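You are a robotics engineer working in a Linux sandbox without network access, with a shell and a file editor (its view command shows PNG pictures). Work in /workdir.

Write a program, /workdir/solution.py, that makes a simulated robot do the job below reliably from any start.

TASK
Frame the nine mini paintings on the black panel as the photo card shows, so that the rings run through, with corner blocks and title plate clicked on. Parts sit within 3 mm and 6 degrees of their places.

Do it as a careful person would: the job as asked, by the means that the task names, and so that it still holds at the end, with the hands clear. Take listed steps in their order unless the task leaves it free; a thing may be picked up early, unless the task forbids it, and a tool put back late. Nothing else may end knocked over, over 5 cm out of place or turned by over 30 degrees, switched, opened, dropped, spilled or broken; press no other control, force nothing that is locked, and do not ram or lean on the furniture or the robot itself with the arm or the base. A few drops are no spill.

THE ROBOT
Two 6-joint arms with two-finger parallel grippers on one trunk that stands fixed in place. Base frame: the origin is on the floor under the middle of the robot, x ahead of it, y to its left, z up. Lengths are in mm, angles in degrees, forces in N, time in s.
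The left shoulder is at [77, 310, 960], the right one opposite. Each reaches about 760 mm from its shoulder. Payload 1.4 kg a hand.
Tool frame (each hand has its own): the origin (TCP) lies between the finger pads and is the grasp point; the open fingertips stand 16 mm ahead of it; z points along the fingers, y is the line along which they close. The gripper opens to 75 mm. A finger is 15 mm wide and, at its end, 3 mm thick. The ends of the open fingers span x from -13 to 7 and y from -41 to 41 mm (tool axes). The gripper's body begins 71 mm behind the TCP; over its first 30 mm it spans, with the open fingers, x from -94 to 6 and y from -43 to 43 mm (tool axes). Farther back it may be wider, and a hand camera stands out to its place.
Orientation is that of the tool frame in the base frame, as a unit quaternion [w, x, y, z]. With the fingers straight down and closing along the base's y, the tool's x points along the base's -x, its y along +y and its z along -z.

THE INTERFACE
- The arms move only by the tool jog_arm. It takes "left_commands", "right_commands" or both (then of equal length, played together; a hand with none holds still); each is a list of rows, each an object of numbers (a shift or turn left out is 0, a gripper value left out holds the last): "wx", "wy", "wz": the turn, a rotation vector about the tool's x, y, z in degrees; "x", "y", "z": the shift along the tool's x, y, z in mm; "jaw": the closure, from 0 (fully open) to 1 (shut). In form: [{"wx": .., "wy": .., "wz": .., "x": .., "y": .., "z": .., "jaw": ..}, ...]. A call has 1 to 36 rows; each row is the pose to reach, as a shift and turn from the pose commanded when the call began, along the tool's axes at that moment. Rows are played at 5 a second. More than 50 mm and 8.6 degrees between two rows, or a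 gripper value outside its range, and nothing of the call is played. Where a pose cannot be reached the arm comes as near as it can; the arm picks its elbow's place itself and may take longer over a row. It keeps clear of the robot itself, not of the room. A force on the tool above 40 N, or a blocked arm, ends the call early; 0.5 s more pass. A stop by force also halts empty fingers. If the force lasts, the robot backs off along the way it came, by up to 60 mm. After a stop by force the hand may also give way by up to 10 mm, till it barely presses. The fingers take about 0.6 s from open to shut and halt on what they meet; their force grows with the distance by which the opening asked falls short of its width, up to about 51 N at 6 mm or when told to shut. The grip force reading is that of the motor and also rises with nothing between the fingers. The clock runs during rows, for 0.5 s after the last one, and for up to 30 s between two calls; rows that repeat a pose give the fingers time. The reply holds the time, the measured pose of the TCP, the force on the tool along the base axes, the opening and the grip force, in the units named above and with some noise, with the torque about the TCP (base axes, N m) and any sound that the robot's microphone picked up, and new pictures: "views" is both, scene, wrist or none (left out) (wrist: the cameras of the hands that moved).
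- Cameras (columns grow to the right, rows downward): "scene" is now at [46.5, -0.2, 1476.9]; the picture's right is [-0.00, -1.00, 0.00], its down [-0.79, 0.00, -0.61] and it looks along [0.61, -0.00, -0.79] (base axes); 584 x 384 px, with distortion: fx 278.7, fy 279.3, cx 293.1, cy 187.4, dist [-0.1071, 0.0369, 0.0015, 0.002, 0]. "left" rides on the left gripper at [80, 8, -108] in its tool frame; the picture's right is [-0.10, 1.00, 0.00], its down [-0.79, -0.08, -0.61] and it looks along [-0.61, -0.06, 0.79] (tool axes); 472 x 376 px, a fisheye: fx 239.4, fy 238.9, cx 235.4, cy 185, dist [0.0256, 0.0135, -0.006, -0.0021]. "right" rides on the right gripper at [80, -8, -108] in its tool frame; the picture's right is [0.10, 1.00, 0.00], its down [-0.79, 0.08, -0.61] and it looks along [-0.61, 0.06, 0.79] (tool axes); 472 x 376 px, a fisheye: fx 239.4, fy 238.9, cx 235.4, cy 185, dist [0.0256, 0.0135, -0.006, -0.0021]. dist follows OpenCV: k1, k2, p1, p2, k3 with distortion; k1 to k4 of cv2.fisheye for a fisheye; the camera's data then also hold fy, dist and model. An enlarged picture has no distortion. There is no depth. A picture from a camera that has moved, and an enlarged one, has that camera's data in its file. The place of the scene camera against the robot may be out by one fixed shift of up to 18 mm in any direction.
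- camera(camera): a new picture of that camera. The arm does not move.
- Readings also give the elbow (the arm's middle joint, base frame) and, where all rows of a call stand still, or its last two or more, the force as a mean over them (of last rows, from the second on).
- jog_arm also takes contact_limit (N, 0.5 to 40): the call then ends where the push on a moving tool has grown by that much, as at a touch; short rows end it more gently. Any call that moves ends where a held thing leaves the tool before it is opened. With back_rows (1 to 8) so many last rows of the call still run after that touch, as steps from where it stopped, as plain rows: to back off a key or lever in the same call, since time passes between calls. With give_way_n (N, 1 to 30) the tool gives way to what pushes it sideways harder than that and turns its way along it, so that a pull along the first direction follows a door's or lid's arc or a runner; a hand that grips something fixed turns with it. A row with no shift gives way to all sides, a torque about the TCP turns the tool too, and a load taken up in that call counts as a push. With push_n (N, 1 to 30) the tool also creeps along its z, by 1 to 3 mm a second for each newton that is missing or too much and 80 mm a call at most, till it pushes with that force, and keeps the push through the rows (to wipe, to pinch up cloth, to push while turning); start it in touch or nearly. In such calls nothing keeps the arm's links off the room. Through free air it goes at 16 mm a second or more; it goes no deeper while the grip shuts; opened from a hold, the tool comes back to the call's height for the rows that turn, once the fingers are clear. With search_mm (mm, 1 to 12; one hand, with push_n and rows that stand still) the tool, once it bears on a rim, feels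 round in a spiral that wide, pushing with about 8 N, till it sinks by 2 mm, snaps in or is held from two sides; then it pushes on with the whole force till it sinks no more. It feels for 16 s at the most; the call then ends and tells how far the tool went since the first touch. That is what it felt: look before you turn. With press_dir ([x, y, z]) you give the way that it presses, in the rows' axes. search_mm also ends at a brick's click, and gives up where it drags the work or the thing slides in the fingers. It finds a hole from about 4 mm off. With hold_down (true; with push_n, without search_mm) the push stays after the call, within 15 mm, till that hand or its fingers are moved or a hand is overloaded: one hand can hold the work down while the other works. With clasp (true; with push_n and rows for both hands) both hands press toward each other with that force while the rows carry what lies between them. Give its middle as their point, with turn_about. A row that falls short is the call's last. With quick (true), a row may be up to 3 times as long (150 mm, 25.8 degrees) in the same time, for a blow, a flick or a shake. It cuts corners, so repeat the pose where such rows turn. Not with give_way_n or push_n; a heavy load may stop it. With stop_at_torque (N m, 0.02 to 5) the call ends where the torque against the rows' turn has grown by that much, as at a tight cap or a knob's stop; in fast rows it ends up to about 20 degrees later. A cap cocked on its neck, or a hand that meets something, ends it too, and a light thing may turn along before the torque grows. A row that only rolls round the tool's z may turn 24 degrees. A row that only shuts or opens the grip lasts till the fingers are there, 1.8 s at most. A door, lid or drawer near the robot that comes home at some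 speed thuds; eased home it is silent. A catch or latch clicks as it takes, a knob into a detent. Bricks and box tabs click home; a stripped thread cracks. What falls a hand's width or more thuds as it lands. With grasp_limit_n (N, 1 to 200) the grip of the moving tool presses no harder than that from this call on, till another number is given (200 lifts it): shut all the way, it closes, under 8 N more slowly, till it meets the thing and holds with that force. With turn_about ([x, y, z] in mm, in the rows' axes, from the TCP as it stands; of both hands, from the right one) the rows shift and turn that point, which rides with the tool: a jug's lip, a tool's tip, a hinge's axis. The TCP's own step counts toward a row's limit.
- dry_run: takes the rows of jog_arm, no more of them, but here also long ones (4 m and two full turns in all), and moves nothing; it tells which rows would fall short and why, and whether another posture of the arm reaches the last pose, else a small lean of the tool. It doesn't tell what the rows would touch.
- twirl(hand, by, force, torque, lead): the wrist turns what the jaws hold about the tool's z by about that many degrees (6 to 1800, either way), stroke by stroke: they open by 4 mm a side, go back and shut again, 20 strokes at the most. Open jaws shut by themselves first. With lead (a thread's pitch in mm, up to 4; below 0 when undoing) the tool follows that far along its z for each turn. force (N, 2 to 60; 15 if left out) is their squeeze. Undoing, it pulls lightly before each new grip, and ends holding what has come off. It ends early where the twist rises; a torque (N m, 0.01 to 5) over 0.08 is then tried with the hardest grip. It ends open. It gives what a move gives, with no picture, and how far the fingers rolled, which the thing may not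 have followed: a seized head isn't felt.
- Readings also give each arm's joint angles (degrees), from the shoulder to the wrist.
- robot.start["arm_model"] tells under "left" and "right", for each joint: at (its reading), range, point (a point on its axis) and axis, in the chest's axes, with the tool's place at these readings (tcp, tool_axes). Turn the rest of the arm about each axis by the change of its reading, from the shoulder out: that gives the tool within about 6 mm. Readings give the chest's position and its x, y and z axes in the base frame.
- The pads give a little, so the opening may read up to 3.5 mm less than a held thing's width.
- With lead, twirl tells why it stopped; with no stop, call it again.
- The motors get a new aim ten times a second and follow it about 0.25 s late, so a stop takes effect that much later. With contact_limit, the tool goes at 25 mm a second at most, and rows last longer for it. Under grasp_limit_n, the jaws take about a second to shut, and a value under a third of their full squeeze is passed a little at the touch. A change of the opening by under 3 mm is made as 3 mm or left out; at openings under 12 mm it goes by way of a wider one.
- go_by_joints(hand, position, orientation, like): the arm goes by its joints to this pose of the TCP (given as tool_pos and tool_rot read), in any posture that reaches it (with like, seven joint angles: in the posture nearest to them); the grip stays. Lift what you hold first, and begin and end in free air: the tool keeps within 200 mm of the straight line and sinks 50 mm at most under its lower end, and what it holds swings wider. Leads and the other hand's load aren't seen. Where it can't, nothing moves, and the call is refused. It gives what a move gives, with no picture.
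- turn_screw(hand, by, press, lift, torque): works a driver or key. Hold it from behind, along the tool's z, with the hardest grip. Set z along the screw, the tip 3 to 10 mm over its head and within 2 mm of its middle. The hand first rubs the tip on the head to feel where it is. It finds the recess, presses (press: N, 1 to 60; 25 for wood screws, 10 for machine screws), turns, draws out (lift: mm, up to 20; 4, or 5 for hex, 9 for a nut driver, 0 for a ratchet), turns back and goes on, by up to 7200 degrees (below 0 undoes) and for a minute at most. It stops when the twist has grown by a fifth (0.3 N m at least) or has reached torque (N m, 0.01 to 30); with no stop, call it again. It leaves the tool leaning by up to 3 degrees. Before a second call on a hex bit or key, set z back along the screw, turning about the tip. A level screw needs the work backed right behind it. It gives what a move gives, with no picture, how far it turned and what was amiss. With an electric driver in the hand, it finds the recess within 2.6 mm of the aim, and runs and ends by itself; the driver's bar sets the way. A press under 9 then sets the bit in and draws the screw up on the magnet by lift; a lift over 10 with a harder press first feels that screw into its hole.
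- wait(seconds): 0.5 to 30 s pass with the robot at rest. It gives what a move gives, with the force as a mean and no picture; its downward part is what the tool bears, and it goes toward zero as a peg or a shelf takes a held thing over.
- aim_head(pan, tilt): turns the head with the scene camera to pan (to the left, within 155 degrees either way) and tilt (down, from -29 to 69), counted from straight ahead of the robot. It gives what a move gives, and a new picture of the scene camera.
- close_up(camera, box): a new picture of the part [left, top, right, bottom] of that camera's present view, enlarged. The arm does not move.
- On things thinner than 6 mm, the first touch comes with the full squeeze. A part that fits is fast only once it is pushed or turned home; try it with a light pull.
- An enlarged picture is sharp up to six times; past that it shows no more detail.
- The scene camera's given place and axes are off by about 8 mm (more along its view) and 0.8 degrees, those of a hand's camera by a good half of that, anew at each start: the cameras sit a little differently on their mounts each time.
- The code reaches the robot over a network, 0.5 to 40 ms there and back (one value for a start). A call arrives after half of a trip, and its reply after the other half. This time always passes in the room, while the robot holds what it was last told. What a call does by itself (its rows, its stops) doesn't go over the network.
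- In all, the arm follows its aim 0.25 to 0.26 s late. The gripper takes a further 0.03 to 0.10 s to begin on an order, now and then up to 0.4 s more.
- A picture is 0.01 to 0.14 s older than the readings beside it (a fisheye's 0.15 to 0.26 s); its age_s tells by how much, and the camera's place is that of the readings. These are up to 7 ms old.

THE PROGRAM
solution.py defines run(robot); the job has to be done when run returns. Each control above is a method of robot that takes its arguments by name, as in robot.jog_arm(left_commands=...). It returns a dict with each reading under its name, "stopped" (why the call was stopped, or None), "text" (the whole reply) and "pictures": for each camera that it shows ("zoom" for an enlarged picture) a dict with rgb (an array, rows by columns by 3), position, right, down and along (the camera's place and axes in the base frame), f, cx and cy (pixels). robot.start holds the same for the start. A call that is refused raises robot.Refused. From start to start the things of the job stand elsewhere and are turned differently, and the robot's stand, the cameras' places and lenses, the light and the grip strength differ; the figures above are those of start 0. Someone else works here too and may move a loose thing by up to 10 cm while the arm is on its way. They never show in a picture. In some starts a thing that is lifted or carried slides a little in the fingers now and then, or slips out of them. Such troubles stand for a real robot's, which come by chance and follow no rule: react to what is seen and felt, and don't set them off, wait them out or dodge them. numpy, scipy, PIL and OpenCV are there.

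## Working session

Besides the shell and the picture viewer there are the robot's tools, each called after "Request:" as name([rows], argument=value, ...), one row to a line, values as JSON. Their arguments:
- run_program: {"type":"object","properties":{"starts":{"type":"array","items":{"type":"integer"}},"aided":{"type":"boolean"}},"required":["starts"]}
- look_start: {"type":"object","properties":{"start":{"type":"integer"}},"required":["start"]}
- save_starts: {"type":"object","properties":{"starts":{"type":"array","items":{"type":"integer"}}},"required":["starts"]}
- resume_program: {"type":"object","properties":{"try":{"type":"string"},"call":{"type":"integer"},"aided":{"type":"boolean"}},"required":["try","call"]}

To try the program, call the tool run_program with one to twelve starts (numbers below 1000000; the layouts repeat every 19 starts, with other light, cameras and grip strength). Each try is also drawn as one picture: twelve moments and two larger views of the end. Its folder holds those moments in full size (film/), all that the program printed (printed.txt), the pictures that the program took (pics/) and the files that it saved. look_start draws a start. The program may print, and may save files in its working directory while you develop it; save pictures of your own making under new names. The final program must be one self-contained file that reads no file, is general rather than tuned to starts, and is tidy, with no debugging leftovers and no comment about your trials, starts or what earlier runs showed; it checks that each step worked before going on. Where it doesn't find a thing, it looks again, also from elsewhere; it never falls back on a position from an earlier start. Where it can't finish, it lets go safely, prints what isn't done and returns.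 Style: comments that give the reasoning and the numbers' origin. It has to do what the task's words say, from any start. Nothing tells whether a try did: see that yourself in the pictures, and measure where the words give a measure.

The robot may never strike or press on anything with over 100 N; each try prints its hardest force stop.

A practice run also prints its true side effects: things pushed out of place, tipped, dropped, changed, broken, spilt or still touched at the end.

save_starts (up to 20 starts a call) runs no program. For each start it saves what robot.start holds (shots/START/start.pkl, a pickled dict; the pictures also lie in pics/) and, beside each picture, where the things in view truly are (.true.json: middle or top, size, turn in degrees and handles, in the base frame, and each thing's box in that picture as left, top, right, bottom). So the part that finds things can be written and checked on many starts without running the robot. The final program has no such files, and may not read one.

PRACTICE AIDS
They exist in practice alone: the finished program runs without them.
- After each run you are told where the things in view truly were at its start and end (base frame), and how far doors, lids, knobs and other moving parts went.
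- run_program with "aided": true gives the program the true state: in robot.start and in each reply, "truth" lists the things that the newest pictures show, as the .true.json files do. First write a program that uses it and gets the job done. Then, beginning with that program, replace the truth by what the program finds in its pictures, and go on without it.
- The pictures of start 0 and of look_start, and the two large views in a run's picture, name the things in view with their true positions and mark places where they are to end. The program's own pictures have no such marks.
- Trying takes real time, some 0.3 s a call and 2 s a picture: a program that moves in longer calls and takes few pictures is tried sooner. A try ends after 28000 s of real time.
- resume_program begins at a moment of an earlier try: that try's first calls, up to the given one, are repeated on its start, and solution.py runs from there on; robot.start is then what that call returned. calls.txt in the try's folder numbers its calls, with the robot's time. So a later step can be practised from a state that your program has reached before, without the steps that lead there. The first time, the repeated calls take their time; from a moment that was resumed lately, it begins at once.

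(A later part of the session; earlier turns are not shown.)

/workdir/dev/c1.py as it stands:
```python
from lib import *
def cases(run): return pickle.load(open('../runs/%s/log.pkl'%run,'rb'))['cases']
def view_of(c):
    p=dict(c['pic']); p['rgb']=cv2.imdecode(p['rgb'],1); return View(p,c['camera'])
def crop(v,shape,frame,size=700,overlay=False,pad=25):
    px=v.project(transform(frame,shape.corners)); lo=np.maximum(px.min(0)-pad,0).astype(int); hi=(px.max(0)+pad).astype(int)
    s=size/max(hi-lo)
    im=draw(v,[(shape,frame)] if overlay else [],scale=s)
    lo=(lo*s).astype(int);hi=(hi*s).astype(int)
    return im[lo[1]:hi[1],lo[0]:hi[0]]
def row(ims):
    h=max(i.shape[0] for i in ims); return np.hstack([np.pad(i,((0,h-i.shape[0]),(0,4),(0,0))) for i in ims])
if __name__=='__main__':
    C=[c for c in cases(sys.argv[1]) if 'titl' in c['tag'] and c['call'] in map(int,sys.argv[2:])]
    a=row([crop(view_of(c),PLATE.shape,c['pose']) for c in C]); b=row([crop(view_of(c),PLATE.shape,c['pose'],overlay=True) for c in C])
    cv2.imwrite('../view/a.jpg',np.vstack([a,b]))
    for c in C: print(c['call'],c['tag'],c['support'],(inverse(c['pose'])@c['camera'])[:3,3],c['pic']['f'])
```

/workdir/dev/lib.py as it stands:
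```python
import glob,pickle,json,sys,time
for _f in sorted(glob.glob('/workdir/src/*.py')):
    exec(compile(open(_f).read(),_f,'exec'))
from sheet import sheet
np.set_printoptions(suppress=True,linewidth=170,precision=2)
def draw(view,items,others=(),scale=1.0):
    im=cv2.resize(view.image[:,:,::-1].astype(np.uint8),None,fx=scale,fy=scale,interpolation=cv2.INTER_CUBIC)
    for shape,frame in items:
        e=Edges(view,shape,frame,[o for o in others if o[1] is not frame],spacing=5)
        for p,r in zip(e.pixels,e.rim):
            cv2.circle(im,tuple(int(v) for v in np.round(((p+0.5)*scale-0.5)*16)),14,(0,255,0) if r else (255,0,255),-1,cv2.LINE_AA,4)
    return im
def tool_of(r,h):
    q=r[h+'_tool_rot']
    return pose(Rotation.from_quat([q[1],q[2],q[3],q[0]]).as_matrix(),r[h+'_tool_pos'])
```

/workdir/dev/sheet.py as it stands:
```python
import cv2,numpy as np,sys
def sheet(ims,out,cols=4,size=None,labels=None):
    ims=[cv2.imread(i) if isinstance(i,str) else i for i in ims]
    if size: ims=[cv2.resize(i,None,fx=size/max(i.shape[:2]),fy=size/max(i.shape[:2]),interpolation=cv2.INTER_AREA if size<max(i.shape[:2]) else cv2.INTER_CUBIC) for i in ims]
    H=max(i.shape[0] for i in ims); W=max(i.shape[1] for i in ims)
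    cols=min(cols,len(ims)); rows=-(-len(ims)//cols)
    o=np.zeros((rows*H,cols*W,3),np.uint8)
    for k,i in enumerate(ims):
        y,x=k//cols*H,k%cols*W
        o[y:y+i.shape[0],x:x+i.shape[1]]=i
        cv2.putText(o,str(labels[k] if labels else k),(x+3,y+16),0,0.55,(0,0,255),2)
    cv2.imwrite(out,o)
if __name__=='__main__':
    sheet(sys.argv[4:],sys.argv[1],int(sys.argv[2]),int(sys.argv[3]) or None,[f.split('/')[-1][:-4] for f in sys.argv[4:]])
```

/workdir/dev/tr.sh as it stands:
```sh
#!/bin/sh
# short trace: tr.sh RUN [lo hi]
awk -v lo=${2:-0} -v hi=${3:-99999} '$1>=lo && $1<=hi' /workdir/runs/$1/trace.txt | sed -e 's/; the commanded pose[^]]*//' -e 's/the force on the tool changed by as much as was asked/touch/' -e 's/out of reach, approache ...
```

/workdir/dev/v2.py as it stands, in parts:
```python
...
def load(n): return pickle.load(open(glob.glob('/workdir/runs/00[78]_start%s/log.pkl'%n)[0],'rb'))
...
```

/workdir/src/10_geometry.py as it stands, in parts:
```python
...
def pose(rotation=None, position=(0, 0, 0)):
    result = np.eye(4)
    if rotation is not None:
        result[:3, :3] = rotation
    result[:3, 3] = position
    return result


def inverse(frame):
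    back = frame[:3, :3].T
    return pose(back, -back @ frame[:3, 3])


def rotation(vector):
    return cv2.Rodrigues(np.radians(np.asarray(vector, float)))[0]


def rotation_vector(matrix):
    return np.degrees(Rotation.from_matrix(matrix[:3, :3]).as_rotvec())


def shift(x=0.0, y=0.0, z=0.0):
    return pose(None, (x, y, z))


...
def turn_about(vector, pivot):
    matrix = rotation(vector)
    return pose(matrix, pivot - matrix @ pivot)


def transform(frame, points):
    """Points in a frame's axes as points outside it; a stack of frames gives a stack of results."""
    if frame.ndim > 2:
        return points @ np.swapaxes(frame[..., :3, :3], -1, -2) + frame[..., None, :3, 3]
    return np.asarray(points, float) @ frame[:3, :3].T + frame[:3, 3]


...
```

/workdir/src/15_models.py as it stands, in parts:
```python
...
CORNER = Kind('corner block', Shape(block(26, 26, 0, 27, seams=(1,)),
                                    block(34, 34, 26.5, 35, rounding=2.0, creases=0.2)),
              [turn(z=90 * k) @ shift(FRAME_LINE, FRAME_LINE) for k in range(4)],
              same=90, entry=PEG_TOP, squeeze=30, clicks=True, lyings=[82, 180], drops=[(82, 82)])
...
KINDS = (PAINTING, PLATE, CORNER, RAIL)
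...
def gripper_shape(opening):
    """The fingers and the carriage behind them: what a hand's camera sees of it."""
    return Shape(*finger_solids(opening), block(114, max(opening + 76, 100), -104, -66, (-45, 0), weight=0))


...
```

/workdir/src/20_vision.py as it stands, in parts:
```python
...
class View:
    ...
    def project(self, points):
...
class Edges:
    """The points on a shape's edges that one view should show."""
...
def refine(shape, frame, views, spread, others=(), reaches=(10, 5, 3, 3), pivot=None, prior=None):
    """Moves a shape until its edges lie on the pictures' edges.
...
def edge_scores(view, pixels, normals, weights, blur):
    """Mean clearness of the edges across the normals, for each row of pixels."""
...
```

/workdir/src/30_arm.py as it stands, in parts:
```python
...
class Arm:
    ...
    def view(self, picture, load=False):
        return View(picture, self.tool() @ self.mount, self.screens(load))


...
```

View /workdir/view/a.jpg

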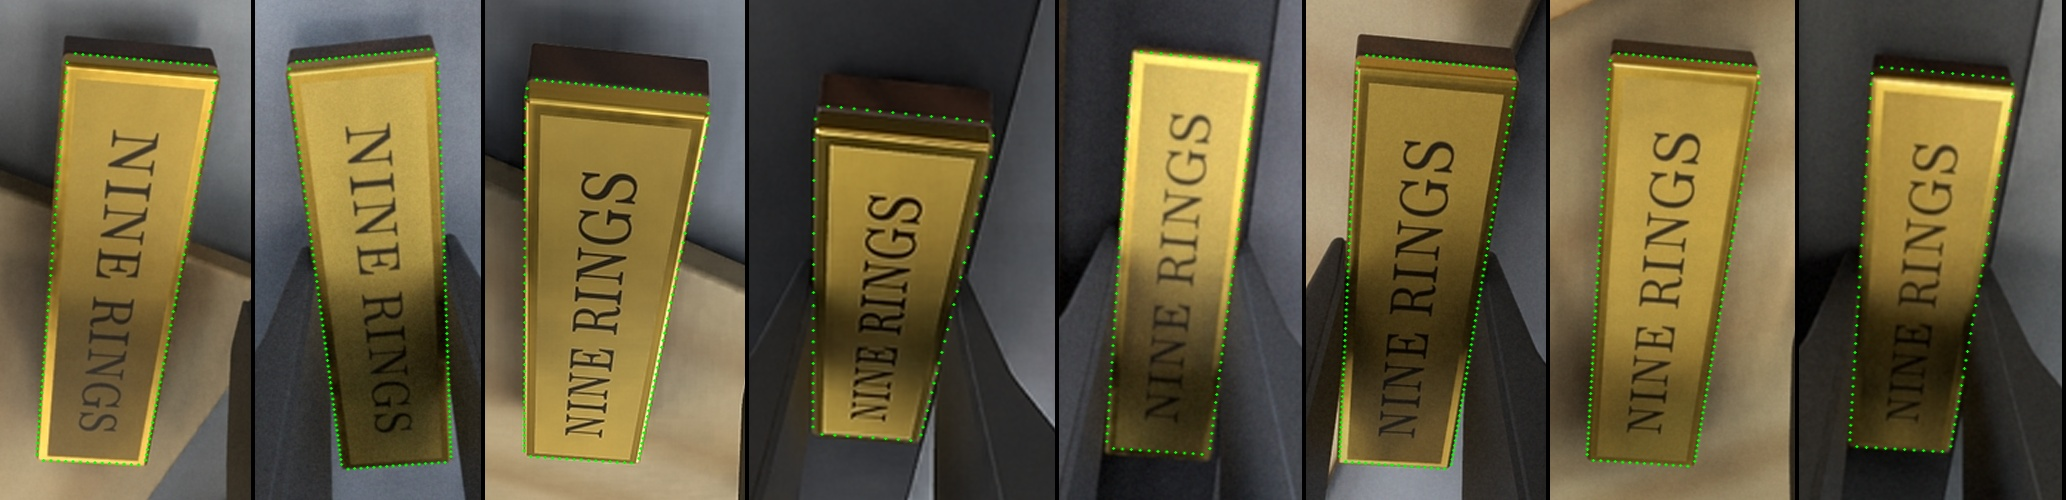

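```bash
cd /workdir/dev; W=130 ./tr.sh 016_start47 828 1022 | grep -v "loc panel\|load s.*\[ *-\?0\. *-\?0\. *-\?0\. \|touch\]\|home " | cut -d' ' -f2,4-; ls ../runs/016_start47/ov/ | awk -F_ '$1>=836 && $1<=945' | tr '\n' ' '
```

```text
829 STEP corner block [ 435. -510. 745.3] right cost 0.9 lean -15 seat 1 [-111. 111. 0.]
832 loc corn s0.81 n161/1 arm [ 0.2 0.2 -0.2 0. -0.3 0. ] thing [-0.4 -0.8 0. -0. 0.2 -0.2]
835 loc corn s0.81 n168/4 arm [-0.1 -0.1 -0.3 -0. -0.1 0. ] thing [ 0.2 0.2 0.1 0. 0.1 -0.1]
836 lower short 0.3 F [-2. 1.6 0.3]
837 shut 34 33.5
840 load s0.81 n143/6 [-7.6 0.4 3.3 -0. -5.9 0.1] w 33.5
843 seat [ 1.8 3.8 43.8 -0.7 0. 0.3] zmax 43.9
846 seat [ 4.3 3.2 14.7 -0.6 -0.3 -0.1] zmax 14.9
849 seat [-0.7 0.6 12.2 -0.5 0.2 -0.1] zmax 12.4
850 lower short 2.2 F [2.5 0.6 2.1]
852 seat [ 0.1 0.5 6.3 0.4 0.2 -0.2] zmax 6.4
856 TROUBLE the corner block is not on its seat
856 SITS corner block None s0.06 n103/3 0.06[-0.1 0.1 1.2 -0.2 -0.3 -0.5] 0.06[ 0.2 -0.1 2.9 0.2 0.4 0.3] 0.06[ 0. -0.3 5. 0
863 survey 17 panel [ 449.9 -174.7 747.9] -87.8 edge [ 305.1 -171.5 736.3]
863 STEP corner block [568.5 -7.5 749.4] right cost 19.3 lean 120 seat None [435. 32.7 758.4]
866 loc corn s0.88 n175/4 arm [-0.9 -1.2 -1.8 -0.2 0.2 -0. ] thing [0.1 0.2 0.4 0.3 0.2 0.1]
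869 loc corn s0.88 n189/1 arm [-0.2 0.2 -0.1 0. 0. 0. ] thing [ 0.3 -0.3 0.1 -0. 0. -0. ]
870 lower short 1.5 F [ 0.7 0.1 -0.3]
871 shut 34 33.2
874 load s0.83 n218/1 [-0.7 0.1 -0.1 -0.1 0.1 -0.1] w 33.2
879 lower short 5.1 F [-0.1 -1.1 1.6]
881 STEP corner block [435. 32.7 758.4] left cost 10.6 lean -40 seat None [435. 50. 745.3]
885 loc corn s0.70 n146/4 arm [-1.3 2.1 -1.1 1.8 0.1 0.3] thing [ 2.7 -0.7 -0. -0.5 -0. 0.7]
888 loc corn s0.70 n158/4 arm [-0.1 0. 0.1 -0. 0. 0. ] thing [ 0.2 -0.1 -0.3 0.7 0.3 -0.4]
889 lower short 0.0 F [ 0.1 -0.6 1. ]
890 shut 34 33.5
893 load s0.90 n84/6 [-3.1 -0.1 -0.9 0.1 -3.1 -0.1] w 33.5
897 lower short 2.1 F [-1.7 -0.4 1.8]
899 STEP corner block [435. 50. 745.3] right cost 2.9 lean 20 seat 1 [-111. 111. 0.]
903 loc corn s0.87 n155/4 arm [-0.7 2.5 -0.9 -0.2 -0.4 0.1] thing [ 1.1 -2.7 0. 0.1 0.1 0.3]
906 loc corn s0.88 n164/1 arm [-0.4 0.4 -0.2 -0.1 -0. 0.1] thing [ 0.8 -0.7 0. 0. 0. -0.1]
907 lower short 0.2 F [0.7 1.3 0.4]
908 shut 34 33.2
911 load s0.87 n179/1 [ 0.7 0.1 -0.4 -0. 0. 0. ] w 33.2
914 seat [ 2.6 -0.6 46.8 -0.3 -1.2 -0.6] zmax 47.1
917 seat [ 4. 3.2 18.6 -0.2 -0.1 -0. ] zmax 18.6
920 seat [-1.5 0.5 13.7 -0.2 0.2 -0.1] zmax 13.8
923 seat [-0.4 0.4 14.9 -0.2 -0. -0. ] zmax 14.9
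926 lower short 7.7 F [-1.2 -1.2 -0.3]
928 load s0.71 n78/2 [ 0.5 -0.1 -0.3 0. 1.4 -0. ] w 33.2
928 seat [ 1.3 0.8 12.3 -0. 1.6 0.1] zmax 12.6
929 ! ['the right tool went since the first touch: [0.4, -0.1, 0.0]']
931 seat [ 1.7 0.9 12.3 0.3 1.6 -0.1] zmax 12.6
935 seat [ 1.2 -0.5 12.8 0. -0.3 -0.3] zmax 12.9
938 seat [-0.3 -0.5 13. 0. -0. -0.3] zmax 13.0
939 lower short 9.3 F [-1.5 -1.6 -0.8]
941 seat [ 0.2 -0.3 13.9 0. -0. -0.2] zmax 13.9
942 ! ['the right tool went since the first touch: [0.4, 0.6, 0.0]']
944 seat [ 0.7 -0.2 12.5 -0.6 -0.1 0.6] zmax 12.6
948 seat [-0.3 1.7 14.1 -0.1 0.1 -0.4] zmax 14.1
951 seat [-1.7 1.1 12.4 -0.1 0.2 -0.4] zmax 12.5
954 seat [-0.7 1.6 14.4 0. 0.1 -0.4] zmax 14.4
957 seat [-0.9 0.8 14.2 0.4 0.1 -0.1] zmax 14.2
960 seat [-0.9 0.8 14.3 0.4 0.1 -0.1] zmax 14.4
962 lower short 8.5 F [-1.7 -0.2 1.1]
964 seat [ 0. 0.3 12.9 0.2 0. 0. ] zmax 12.9
965 ! ['the right tool went since the first touch: [0.5, 0.5, 0.0]']
967 seat [ 0.8 0.5 12.5 -0.5 0.2 0.2] zmax 12.6
968 TROUBLE the corner block does not go onto its seat
972 load s0.86 n181/2 [ 0.6 -0. -0.6 0.1 0.7 -0.1] w 33.2
974 lower short 4.5 F [-0.4 0.6 -0.2]
983 survey 17 panel [ 450. -174.7 747.9] -87.8 edge [ 305.1 -171.5 736.3]
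983 STEP corner block [ 440.4 -540.4 745.3] right cost 5.6 lean -15 seat 1 [-111. 111. 0.]
986 loc corn s0.83 n137/4 arm [ 6.5 3. 2. 0.7 -0.7 -0.1] thing [-1.5 -0.4 -0. -0.1 0. 0.2]
989 loc corn s0.83 n168/1 arm [ 0.2 0.5 -0.3 0.4 -0. -0. ] thing [-0.3 -0.5 0.1 -0.1 0. -0.2]
992 loc corn s0.84 n165/4 arm [ 0.2 -0. 0.2 0. -0.1 -0. ] thing [-0.4 0. -0.1 -0. 0. 0. ]
993 lower short 1.4 F [ 0.5 -0.2 0.8]
994 shut 34 33.2
997 load s0.74 n167/1 [ 0. 0.2 -0.4 -0. 0. -0.1] w 33.2
1284 [ 5.3 -0.3 45.6 -1.3 0.2 0.1] zmax 45.9
1288 [ 4.9 4.1 16.2 0.1 0.2 -0.3] zmax 16.3
1290 s0.72 n93/2 [-1.1 -0.2 2.5 0. 2.3 -0.1] w 33.2
1290 [-1.1 0.5 9.4 2.3 0.3 0. ] zmax 9.8
1292 [ 0.9 -0.4 16.2 0.4 -0.2 0.2] zmax 16.3
1293 short 0.9 F [-2.9 -0.4 0.3]
1294 [-0.3 0.1 5.4 0.3 0. -0.2] zmax 5.4
1298 corner block True s0.71 n116/3 0.71[-0.4 0.8 4.2 0.1 0. -0. ] 0.70[-0.4 0.8 4. 0.3 0. 0. ] 0.36[-0.1 -0.9 8.1 0.6 0
1305 ['heard: snap']
1306 corner block True
0840_holdcorn.jpg 0843_holdcorn.jpg 0843_panel.jpg 0846_holdcorn.jpg 0846_panel.jpg 0849_holdcorn.jpg 0849_panel.jpg 0852_holdcorn.jpg 0852_panel.jpg 0856_inspcorn.jpg 0856_panel.jpg 0863_survey.jpg 0866_corn.jpg 0869_corn.jpg 0874_holdcorn.jpg 0877_holdcorn.jpg 0885_corn.jpg 0888_corn.jpg 0893_holdcorn.jpg 0896_holdcorn.jpg 0903_corn.jpg 0906_corn.jpg 0911_holdcorn.jpg 0914_holdcorn.jpg 0914_panel.jpg 0917_holdcorn.jpg 0917_panel.jpg 0920_holdcorn.jpg 0920_panel.jpg 0923_holdcorn.jpg 0923_panel.jpg 0928_holdcorn.jpg 0928_panel.jpg 0931_holdcorn.jpg 0931_panel.jpg 0935_holdcorn.jpg 0935_panel.jpg 0938_holdcorn.jpg 0938_panel.jpg 0941_holdcorn.jpg 0941_panel.jpg 0944_holdcorn.jpg 0944_panel.jpg 
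```

```bash
cd /workdir/dev; o=../runs/016_start47/ov; python3 sheet.py ../view/a.jpg 4 450 $o/0835_corn.jpg $o/0840_holdcorn.jpg $o/0852_holdcorn.jpg $o/0856_inspcorn.jpg $o/0911_holdcorn.jpg $o/0923_holdcorn.jpg $o/0928_holdcorn.jpg $o/0944_panel.jpg
```

```text
(no output)
```

View /workdir/view/a.jpg

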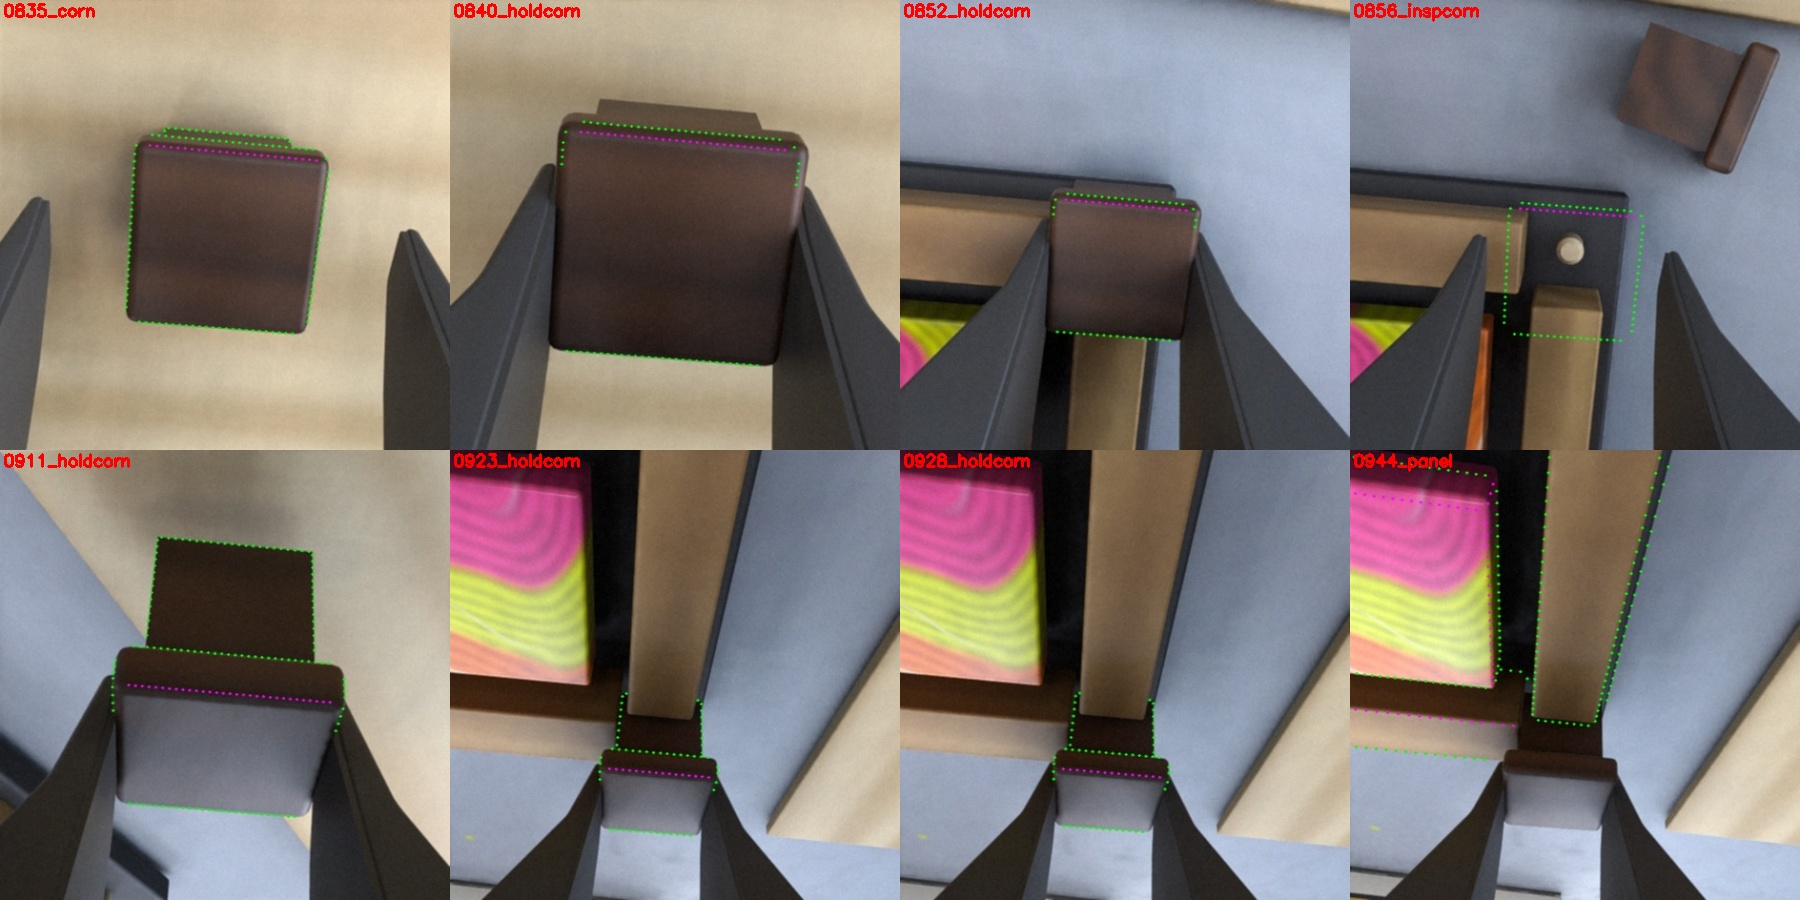

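```bash
cd /workdir/dev; cat > h1.py <<'E'
"""collect first in-hand pictures"""
from c1 import *
out=[]
for run in ['013_start38','013_start40','016_start39','016_start47','016_start50','016_start52']:
    tr=open('../runs/%s/trace.txt'%run).read().split('\n')
    firsts=[];prev=None
    C=cases(run)
    L={int(l.split()[0]):l for l in tr if '  load' in l}
    shuts=[int(l.split()[0]) for l in tr if '  shut' in l]
    arms={int(l.split()[0]):('left' if ' left ' in l else 'right') for l in tr if 'STEP' in l}
    for c in C:
        if c['tag'].startswith('hold') and any(0<c['call']-s<=4 for s in shuts) and c['call'] in L:
            c['run']=run; c['arm']=arms[max(k for k in arms if k<c['call'])]
            c['twist']=np.array(L[c['call']].split('[')[1].split(']')[0].split(),float); out.append(c)
            if abs(c['twist']).max()>2.2 or c['support']<0.75: print(run,c['call'],c['tag'],round(c['support'],2),c['twist'])
pickle.dump(out,open('holds.pkl','wb')); print(len(out))
for k in ('pain','rail','corn','titl'):
    T=np.array([c['twist'] for c in out if k in c['tag']]); print(k,len(T),np.median(T,0),1.48*np.median(abs(T-np.median(T,0)),0))
E
python3 h1.py; nproc
```

```text
013_start38 198 holdrail 0.84 [-4.3 -0.  -0.   0.   1.4 -0. ]
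013_start38 605 holdcorn 0.94 [ 1.5  0.1  1.3 -0.   5.8  0.1]
013_start38 866 holdtitl 0.73 [-0.2  0.3 -0.2 -0.   0.5 -0.1]
013_start40 223 holdpain 0.8 [-2.3  0.1 -0.2 -0.1  0.   0.3]
016_start39 256 holdcorn 0.71 [ 0.7 -0.5 -0.3  0.7  0.4  0. ]
016_start39 348 holdpain 0.74 [-0.4 -0.   0.5 -0.1  0.5  0. ]
016_start39 441 holdpain 0.74 [-1.7  0.1 -0.1 -0.4 -0.3  0.3]
016_start39 528 holdpain 0.7 [-1.8 -0.  -0.8 -0.1 -0.3  0.2]
016_start39 613 holdrail 0.67 [-1.9 -0.5 -0.1 -0.1 -0.4 -0.5]
016_start39 726 holdcorn 0.72 [ 0.4 -0.  -0.9 -0.   0.1  0.2]
016_start47 148 holdtitl 0.74 [-0.8  0.3  1.5  0.   0.5 -0. ]
016_start47 339 holdpain 0.75 [-0.7  0.1  0.3  0.2  0.3 -0.4]
016_start47 491 holdpain 0.73 [ 0.2  0.1 -0.9 -0.1  0.   0.2]
016_start47 717 holdrail 0.83 [ 0.5  0.4 -2.7 -0.1  0.2 -0.2]
016_start47 840 holdcorn 0.81 [-7.6  0.4  3.3 -0.  -5.9  0.1]
016_start47 893 holdcorn 0.9 [-3.1 -0.1 -0.9  0.1 -3.1 -0.1]
016_start47 997 holdcorn 0.74 [ 0.   0.2 -0.4 -0.   0.  -0.1]
016_start50 698 holdpain 0.72 [ 1.   0.1 -0.6 -0.1  1.3  0. ]
016_start52 208 holdtitl 0.83 [ 3.8 -0.1 -2.   0.   0.  -0. ]
016_start52 613 holdcorn 0.68 [ 0.  -0.1 -0.2  0.  -0.1 -0.1]
148
pain 69 [ 0.   0.  -0.3 -0.1  0.   0. ] [0.59 0.15 0.44 0.15 0.3  0.15]
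rail 28 [-0.15  0.1   0.    0.    0.1   0.  ] [0.52 0.15 0.3  0.   0.3  0.15]
corn 43 [-0.1  0.1 -0.2  0.   0.   0. ] [0.89 0.15 0.59 0.15 0.3  0.15]
titl 8 [ 0.    0.15 -0.4   0.    0.   -0.05] [0.74 0.3  0.96 0.   0.67 0.07]
2
```

```bash
cd /workdir/dev; cat > h2.py <<'E'
from c1 import *
A=pickle.load(open('holds.pkl','rb'))
KS={k.name[:4]:k for k in KINDS}; pivot=np.array([0,0,10.])
def vw(c):
    v=view_of(c); v.screens=[(gripper_shape(c['opening'][c['arm']]),inverse(c['camera']),1.5)]; return v
MOVES=np.array([(x,0,z) for x in np.arange(-9,10,1.) for z in np.arange(-7,8,1.)])
def starts_new(shape,hold,view,others,n=6):
    found=[]
    for swing in range(-12,13,3):
        frame=turn_about((0,swing,0),pivot)@hold
        e=Edges(view,shape,frame,others,spacing=9.)
        if len(e.points)<8: continue
        s=edge_scores(view,view.project(e.points+MOVES[:,None]),e.normals,e.weights,1.5)
        s=(s-0.2)*e.weights.sum()
        found.append((s.max(),shift(*MOVES[s.argmax()])@frame))
    return [f for _,f in sorted(found,key=lambda i:-i[0])[:n]]
def prior_of(c):
    t=c['twist']; return pose(rotation(-t[3:])@c['pose'][:3,:3],c['pose'][:3,3]-t[:3])
def tw(a,b):
    d=b@inverse(a); p=transform(d,pivot)-pivot; return np.array([p[0],p[2],rotation_vector(d)[1]])
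if __name__=='__main__':
  ims=[]
  for c in A:
    if (c['run'][-2:],c['call']) in [('47',840),('47',893),('38',605),('52',208),('47',148),('38',198),('39',256),('52',613)]:
        v=vw(c); sh=KS[c['tag'][4:]].shape; H=prior_of(c)
        t=time.time()
        fits=[refine(sh,H,[v],[1.5,.4,1.5,.3,1.5,.3],(),(6,3,3),pivot,H)]+[refine(sh,s,[v],[5,.4,5,.3,6,.3],(),(4,3,3),pivot,H) for s in starts_new(sh,H,v,())]
        print(c['run'],c['call'],'logged',tw(H,c['pose']).round(1),'%.2f'%(time.time()-t))
        print('    ',*['%.2f/%d%s'%(f.support,f.count,tw(H,f.pose).round(1)) for f in fits])
        f=max(fits,key=lambda f:(f.support-.3)*f.count); ims.append(crop(v,sh,f.pose,400,True))
  cv2.imwrite('../view/a.jpg',row(ims))
E
python3 h2.py
```

```text
013_start38 198 logged [-4.8 -0.6  1.4] 0.06
     0.60/83[ 0.1 -0.1 -0. ] 0.84/78[-4.8 -0.6  1.4] 0.84/78[-4.8 -0.5  1.3] 0.42/77[-2.8 -0.1  5.7] 0.84/78[-4.8 -0.5  1.3] 0.56/70[-12.1   1.    0.6] 0.46/74[-5.2  3.7  7.4]
013_start38 605 logged [-0.7 -0.6  5.8] 0.07
     0.53/99[ 0.2 -1.2 -0.1] 0.91/93[-0.9  0.2  8.6] 0.54/101[ 0.4 -1.7 -2.7] 0.94/96[-0.8 -0.5  4.5] 0.92/96[-1.   0.3  8.8] 0.91/97[-0.4 -1.7  0.2] 0.90/94[-1.1  0.3  7.9]
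016_start39 256 logged [ 0.5 -0.3  0.4] 0.09
     0.71/168[ 0.5 -0.3  0.4] 0.71/168[ 0.5 -0.3  0.4] 0.61/159[-3.8  3.6  5.6] 0.56/157[-5.8  5.4  8.4] 0.59/161[-2.6  2.6  4.1] 0.54/174[ 2.2 -2.  -1.5] 0.59/151[-7.1  6.4 10.3]
016_start47 148 logged [-0.9  1.4  0.5] 0.06
     0.69/73[ 0.6  1.3 -0.9] 0.98/76[ 2.1  1.2 -3.4] 0.98/76[ 2.1  1.2 -3.4] 0.98/76[ 2.1  1.2 -3.4] 0.72/75[2.1 0.4 1.1] 0.98/76[ 2.1  1.2 -3.4] 0.98/75[ 1.4  1.4 -2.4]
016_start47 840 logged [-4.7  4.3 -5.9] 0.08
     0.43/163[-0.3  0.4 -1.5] 0.80/162[-2.7  1.3  2.4] 0.72/167[-0.1 -1.4 -0.1] 0.66/155[-5.8  4.3  5.5] 0.63/156[-3.4  2.3  0.5] 0.62/150[-3.7  2.7 -0.7] 0.79/162[-2.7  1.3  2.4]
016_start47 893 logged [-2.   0.3 -3.1] 0.07
     0.35/87[-1.5  1.1 -0.3] 0.76/168[  1.2  -5.9 -12.3] 0.89/85[-2.1  0.4 -0.7] 0.89/85[-2.   0.2 -2.7] 0.89/85[-2.   0.2 -2.3] 0.90/84[-2.1  0.4 -0.7] 0.89/85[-2.   0.3 -2.7]
016_start52 208 logged [ 3.8 -2.   0. ] 0.06
     0.71/81[ 1.9 -0.5  1.2] 0.95/86[ 3.9 -1.2 -0.2] 0.60/89[ 5.3 -0.6 -3.2] 0.96/84[ 3.9 -1.3 -0.2] 0.71/81[ 2.  -0.6  1.4] 0.65/89[ 5.9 -1.9 -2. ] 0.61/89[ 5.5 -0.9 -2.9]
016_start52 613 logged [ 0.  -0.2 -0.1] 0.09
     0.68/208[ 0.  -0.2 -0.1] 0.68/208[ 0.  -0.2 -0.1] 0.68/209[ 0.  -0.2 -0.1] 0.68/208[ 0.  -0.2 -0.1] 0.57/207[-0.2  0.4  2.7] 0.49/208[-0.5  1.5  5.4] 0.52/208[-0.4  0.9  4. ]
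```

View /workdir/view/a.jpg

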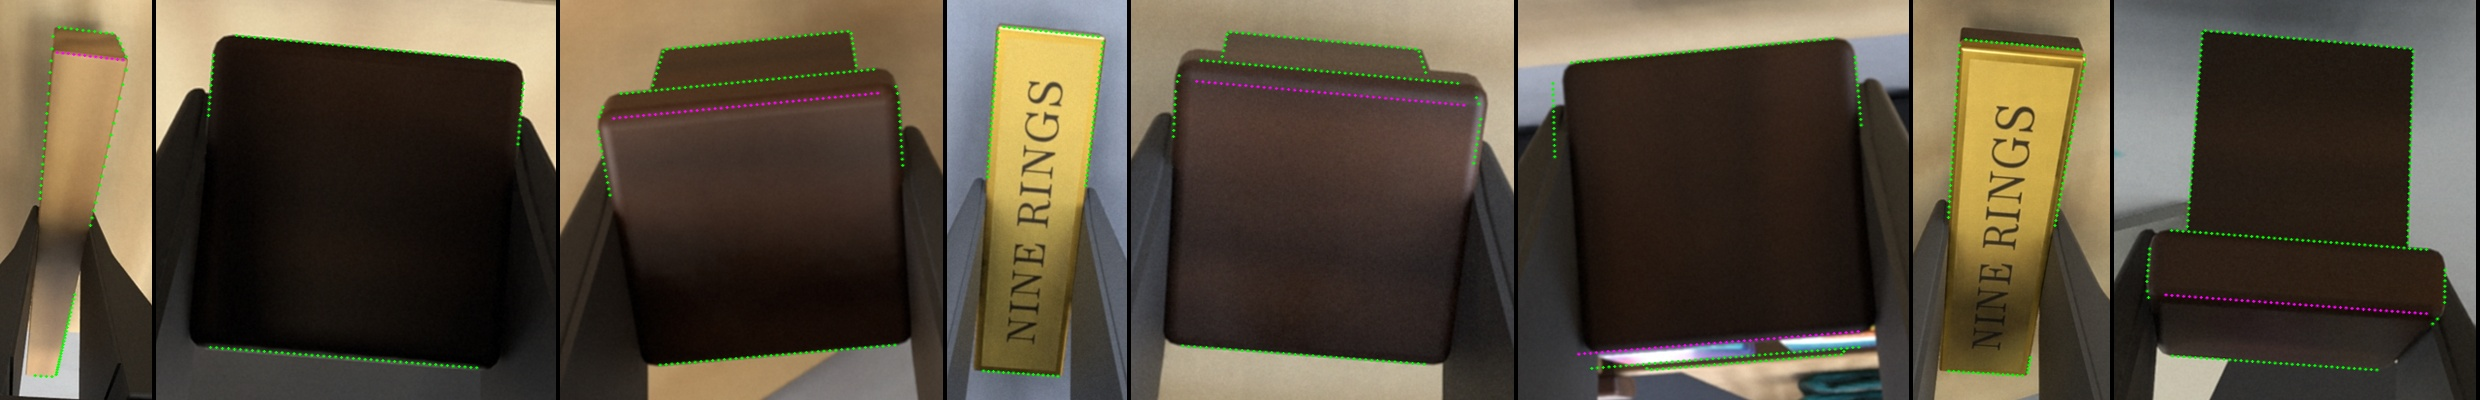

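```bash
cd /workdir/dev; cat > h3.py <<'E'
from h2 import *
c=[c for c in A if (c['run'][-2:],c['call'])==('47',840)][0]
v=vw(c); sh=CORNER.shape; H=prior_of(c); res=[]
for sw in range(-9,10,3):
  for x in range(-6,7,2):
    for z in range(-6,7,2):
        s=shift(x,0,z)@turn_about((0,sw,0),pivot)@H
        f=refine(sh,s,[v],[5,.4,5,.3,6,.3],(),(4,3,3),pivot,H); res.append(f)
res.sort(key=lambda f:-f.support); out=[]
for f in res:
    if all(abs(tw(f.pose,g.pose)).max()>.8 for g in out): out.append(f)
print(*['%.2f/%d%s'%(f.support,f.count,tw(H,f.pose).round(1)) for f in out[:8]],c['pic']['f'])
cv2.imwrite('../view/a.jpg',row([crop(v,sh,H,480,True,40)]+[crop(v,sh,f.pose,480,True,40) for f in out[:4]]))
E
python3 h3.py
```

```text
0.80/162[-2.7  1.3  2.4] 0.79/117[-4.7  4.3 -5.8] 0.72/166[-0.1 -1.4 -0.1] 0.70/181[ 4.9 -6.6 -4.5] 0.66/155[-5.8  4.3  5.5] 0.65/92[-1.6  0.9 -9.5] 0.64/156[-3.4  2.3  0.6] 0.63/165[-2.1  0.4  4.3] 1045.4
```

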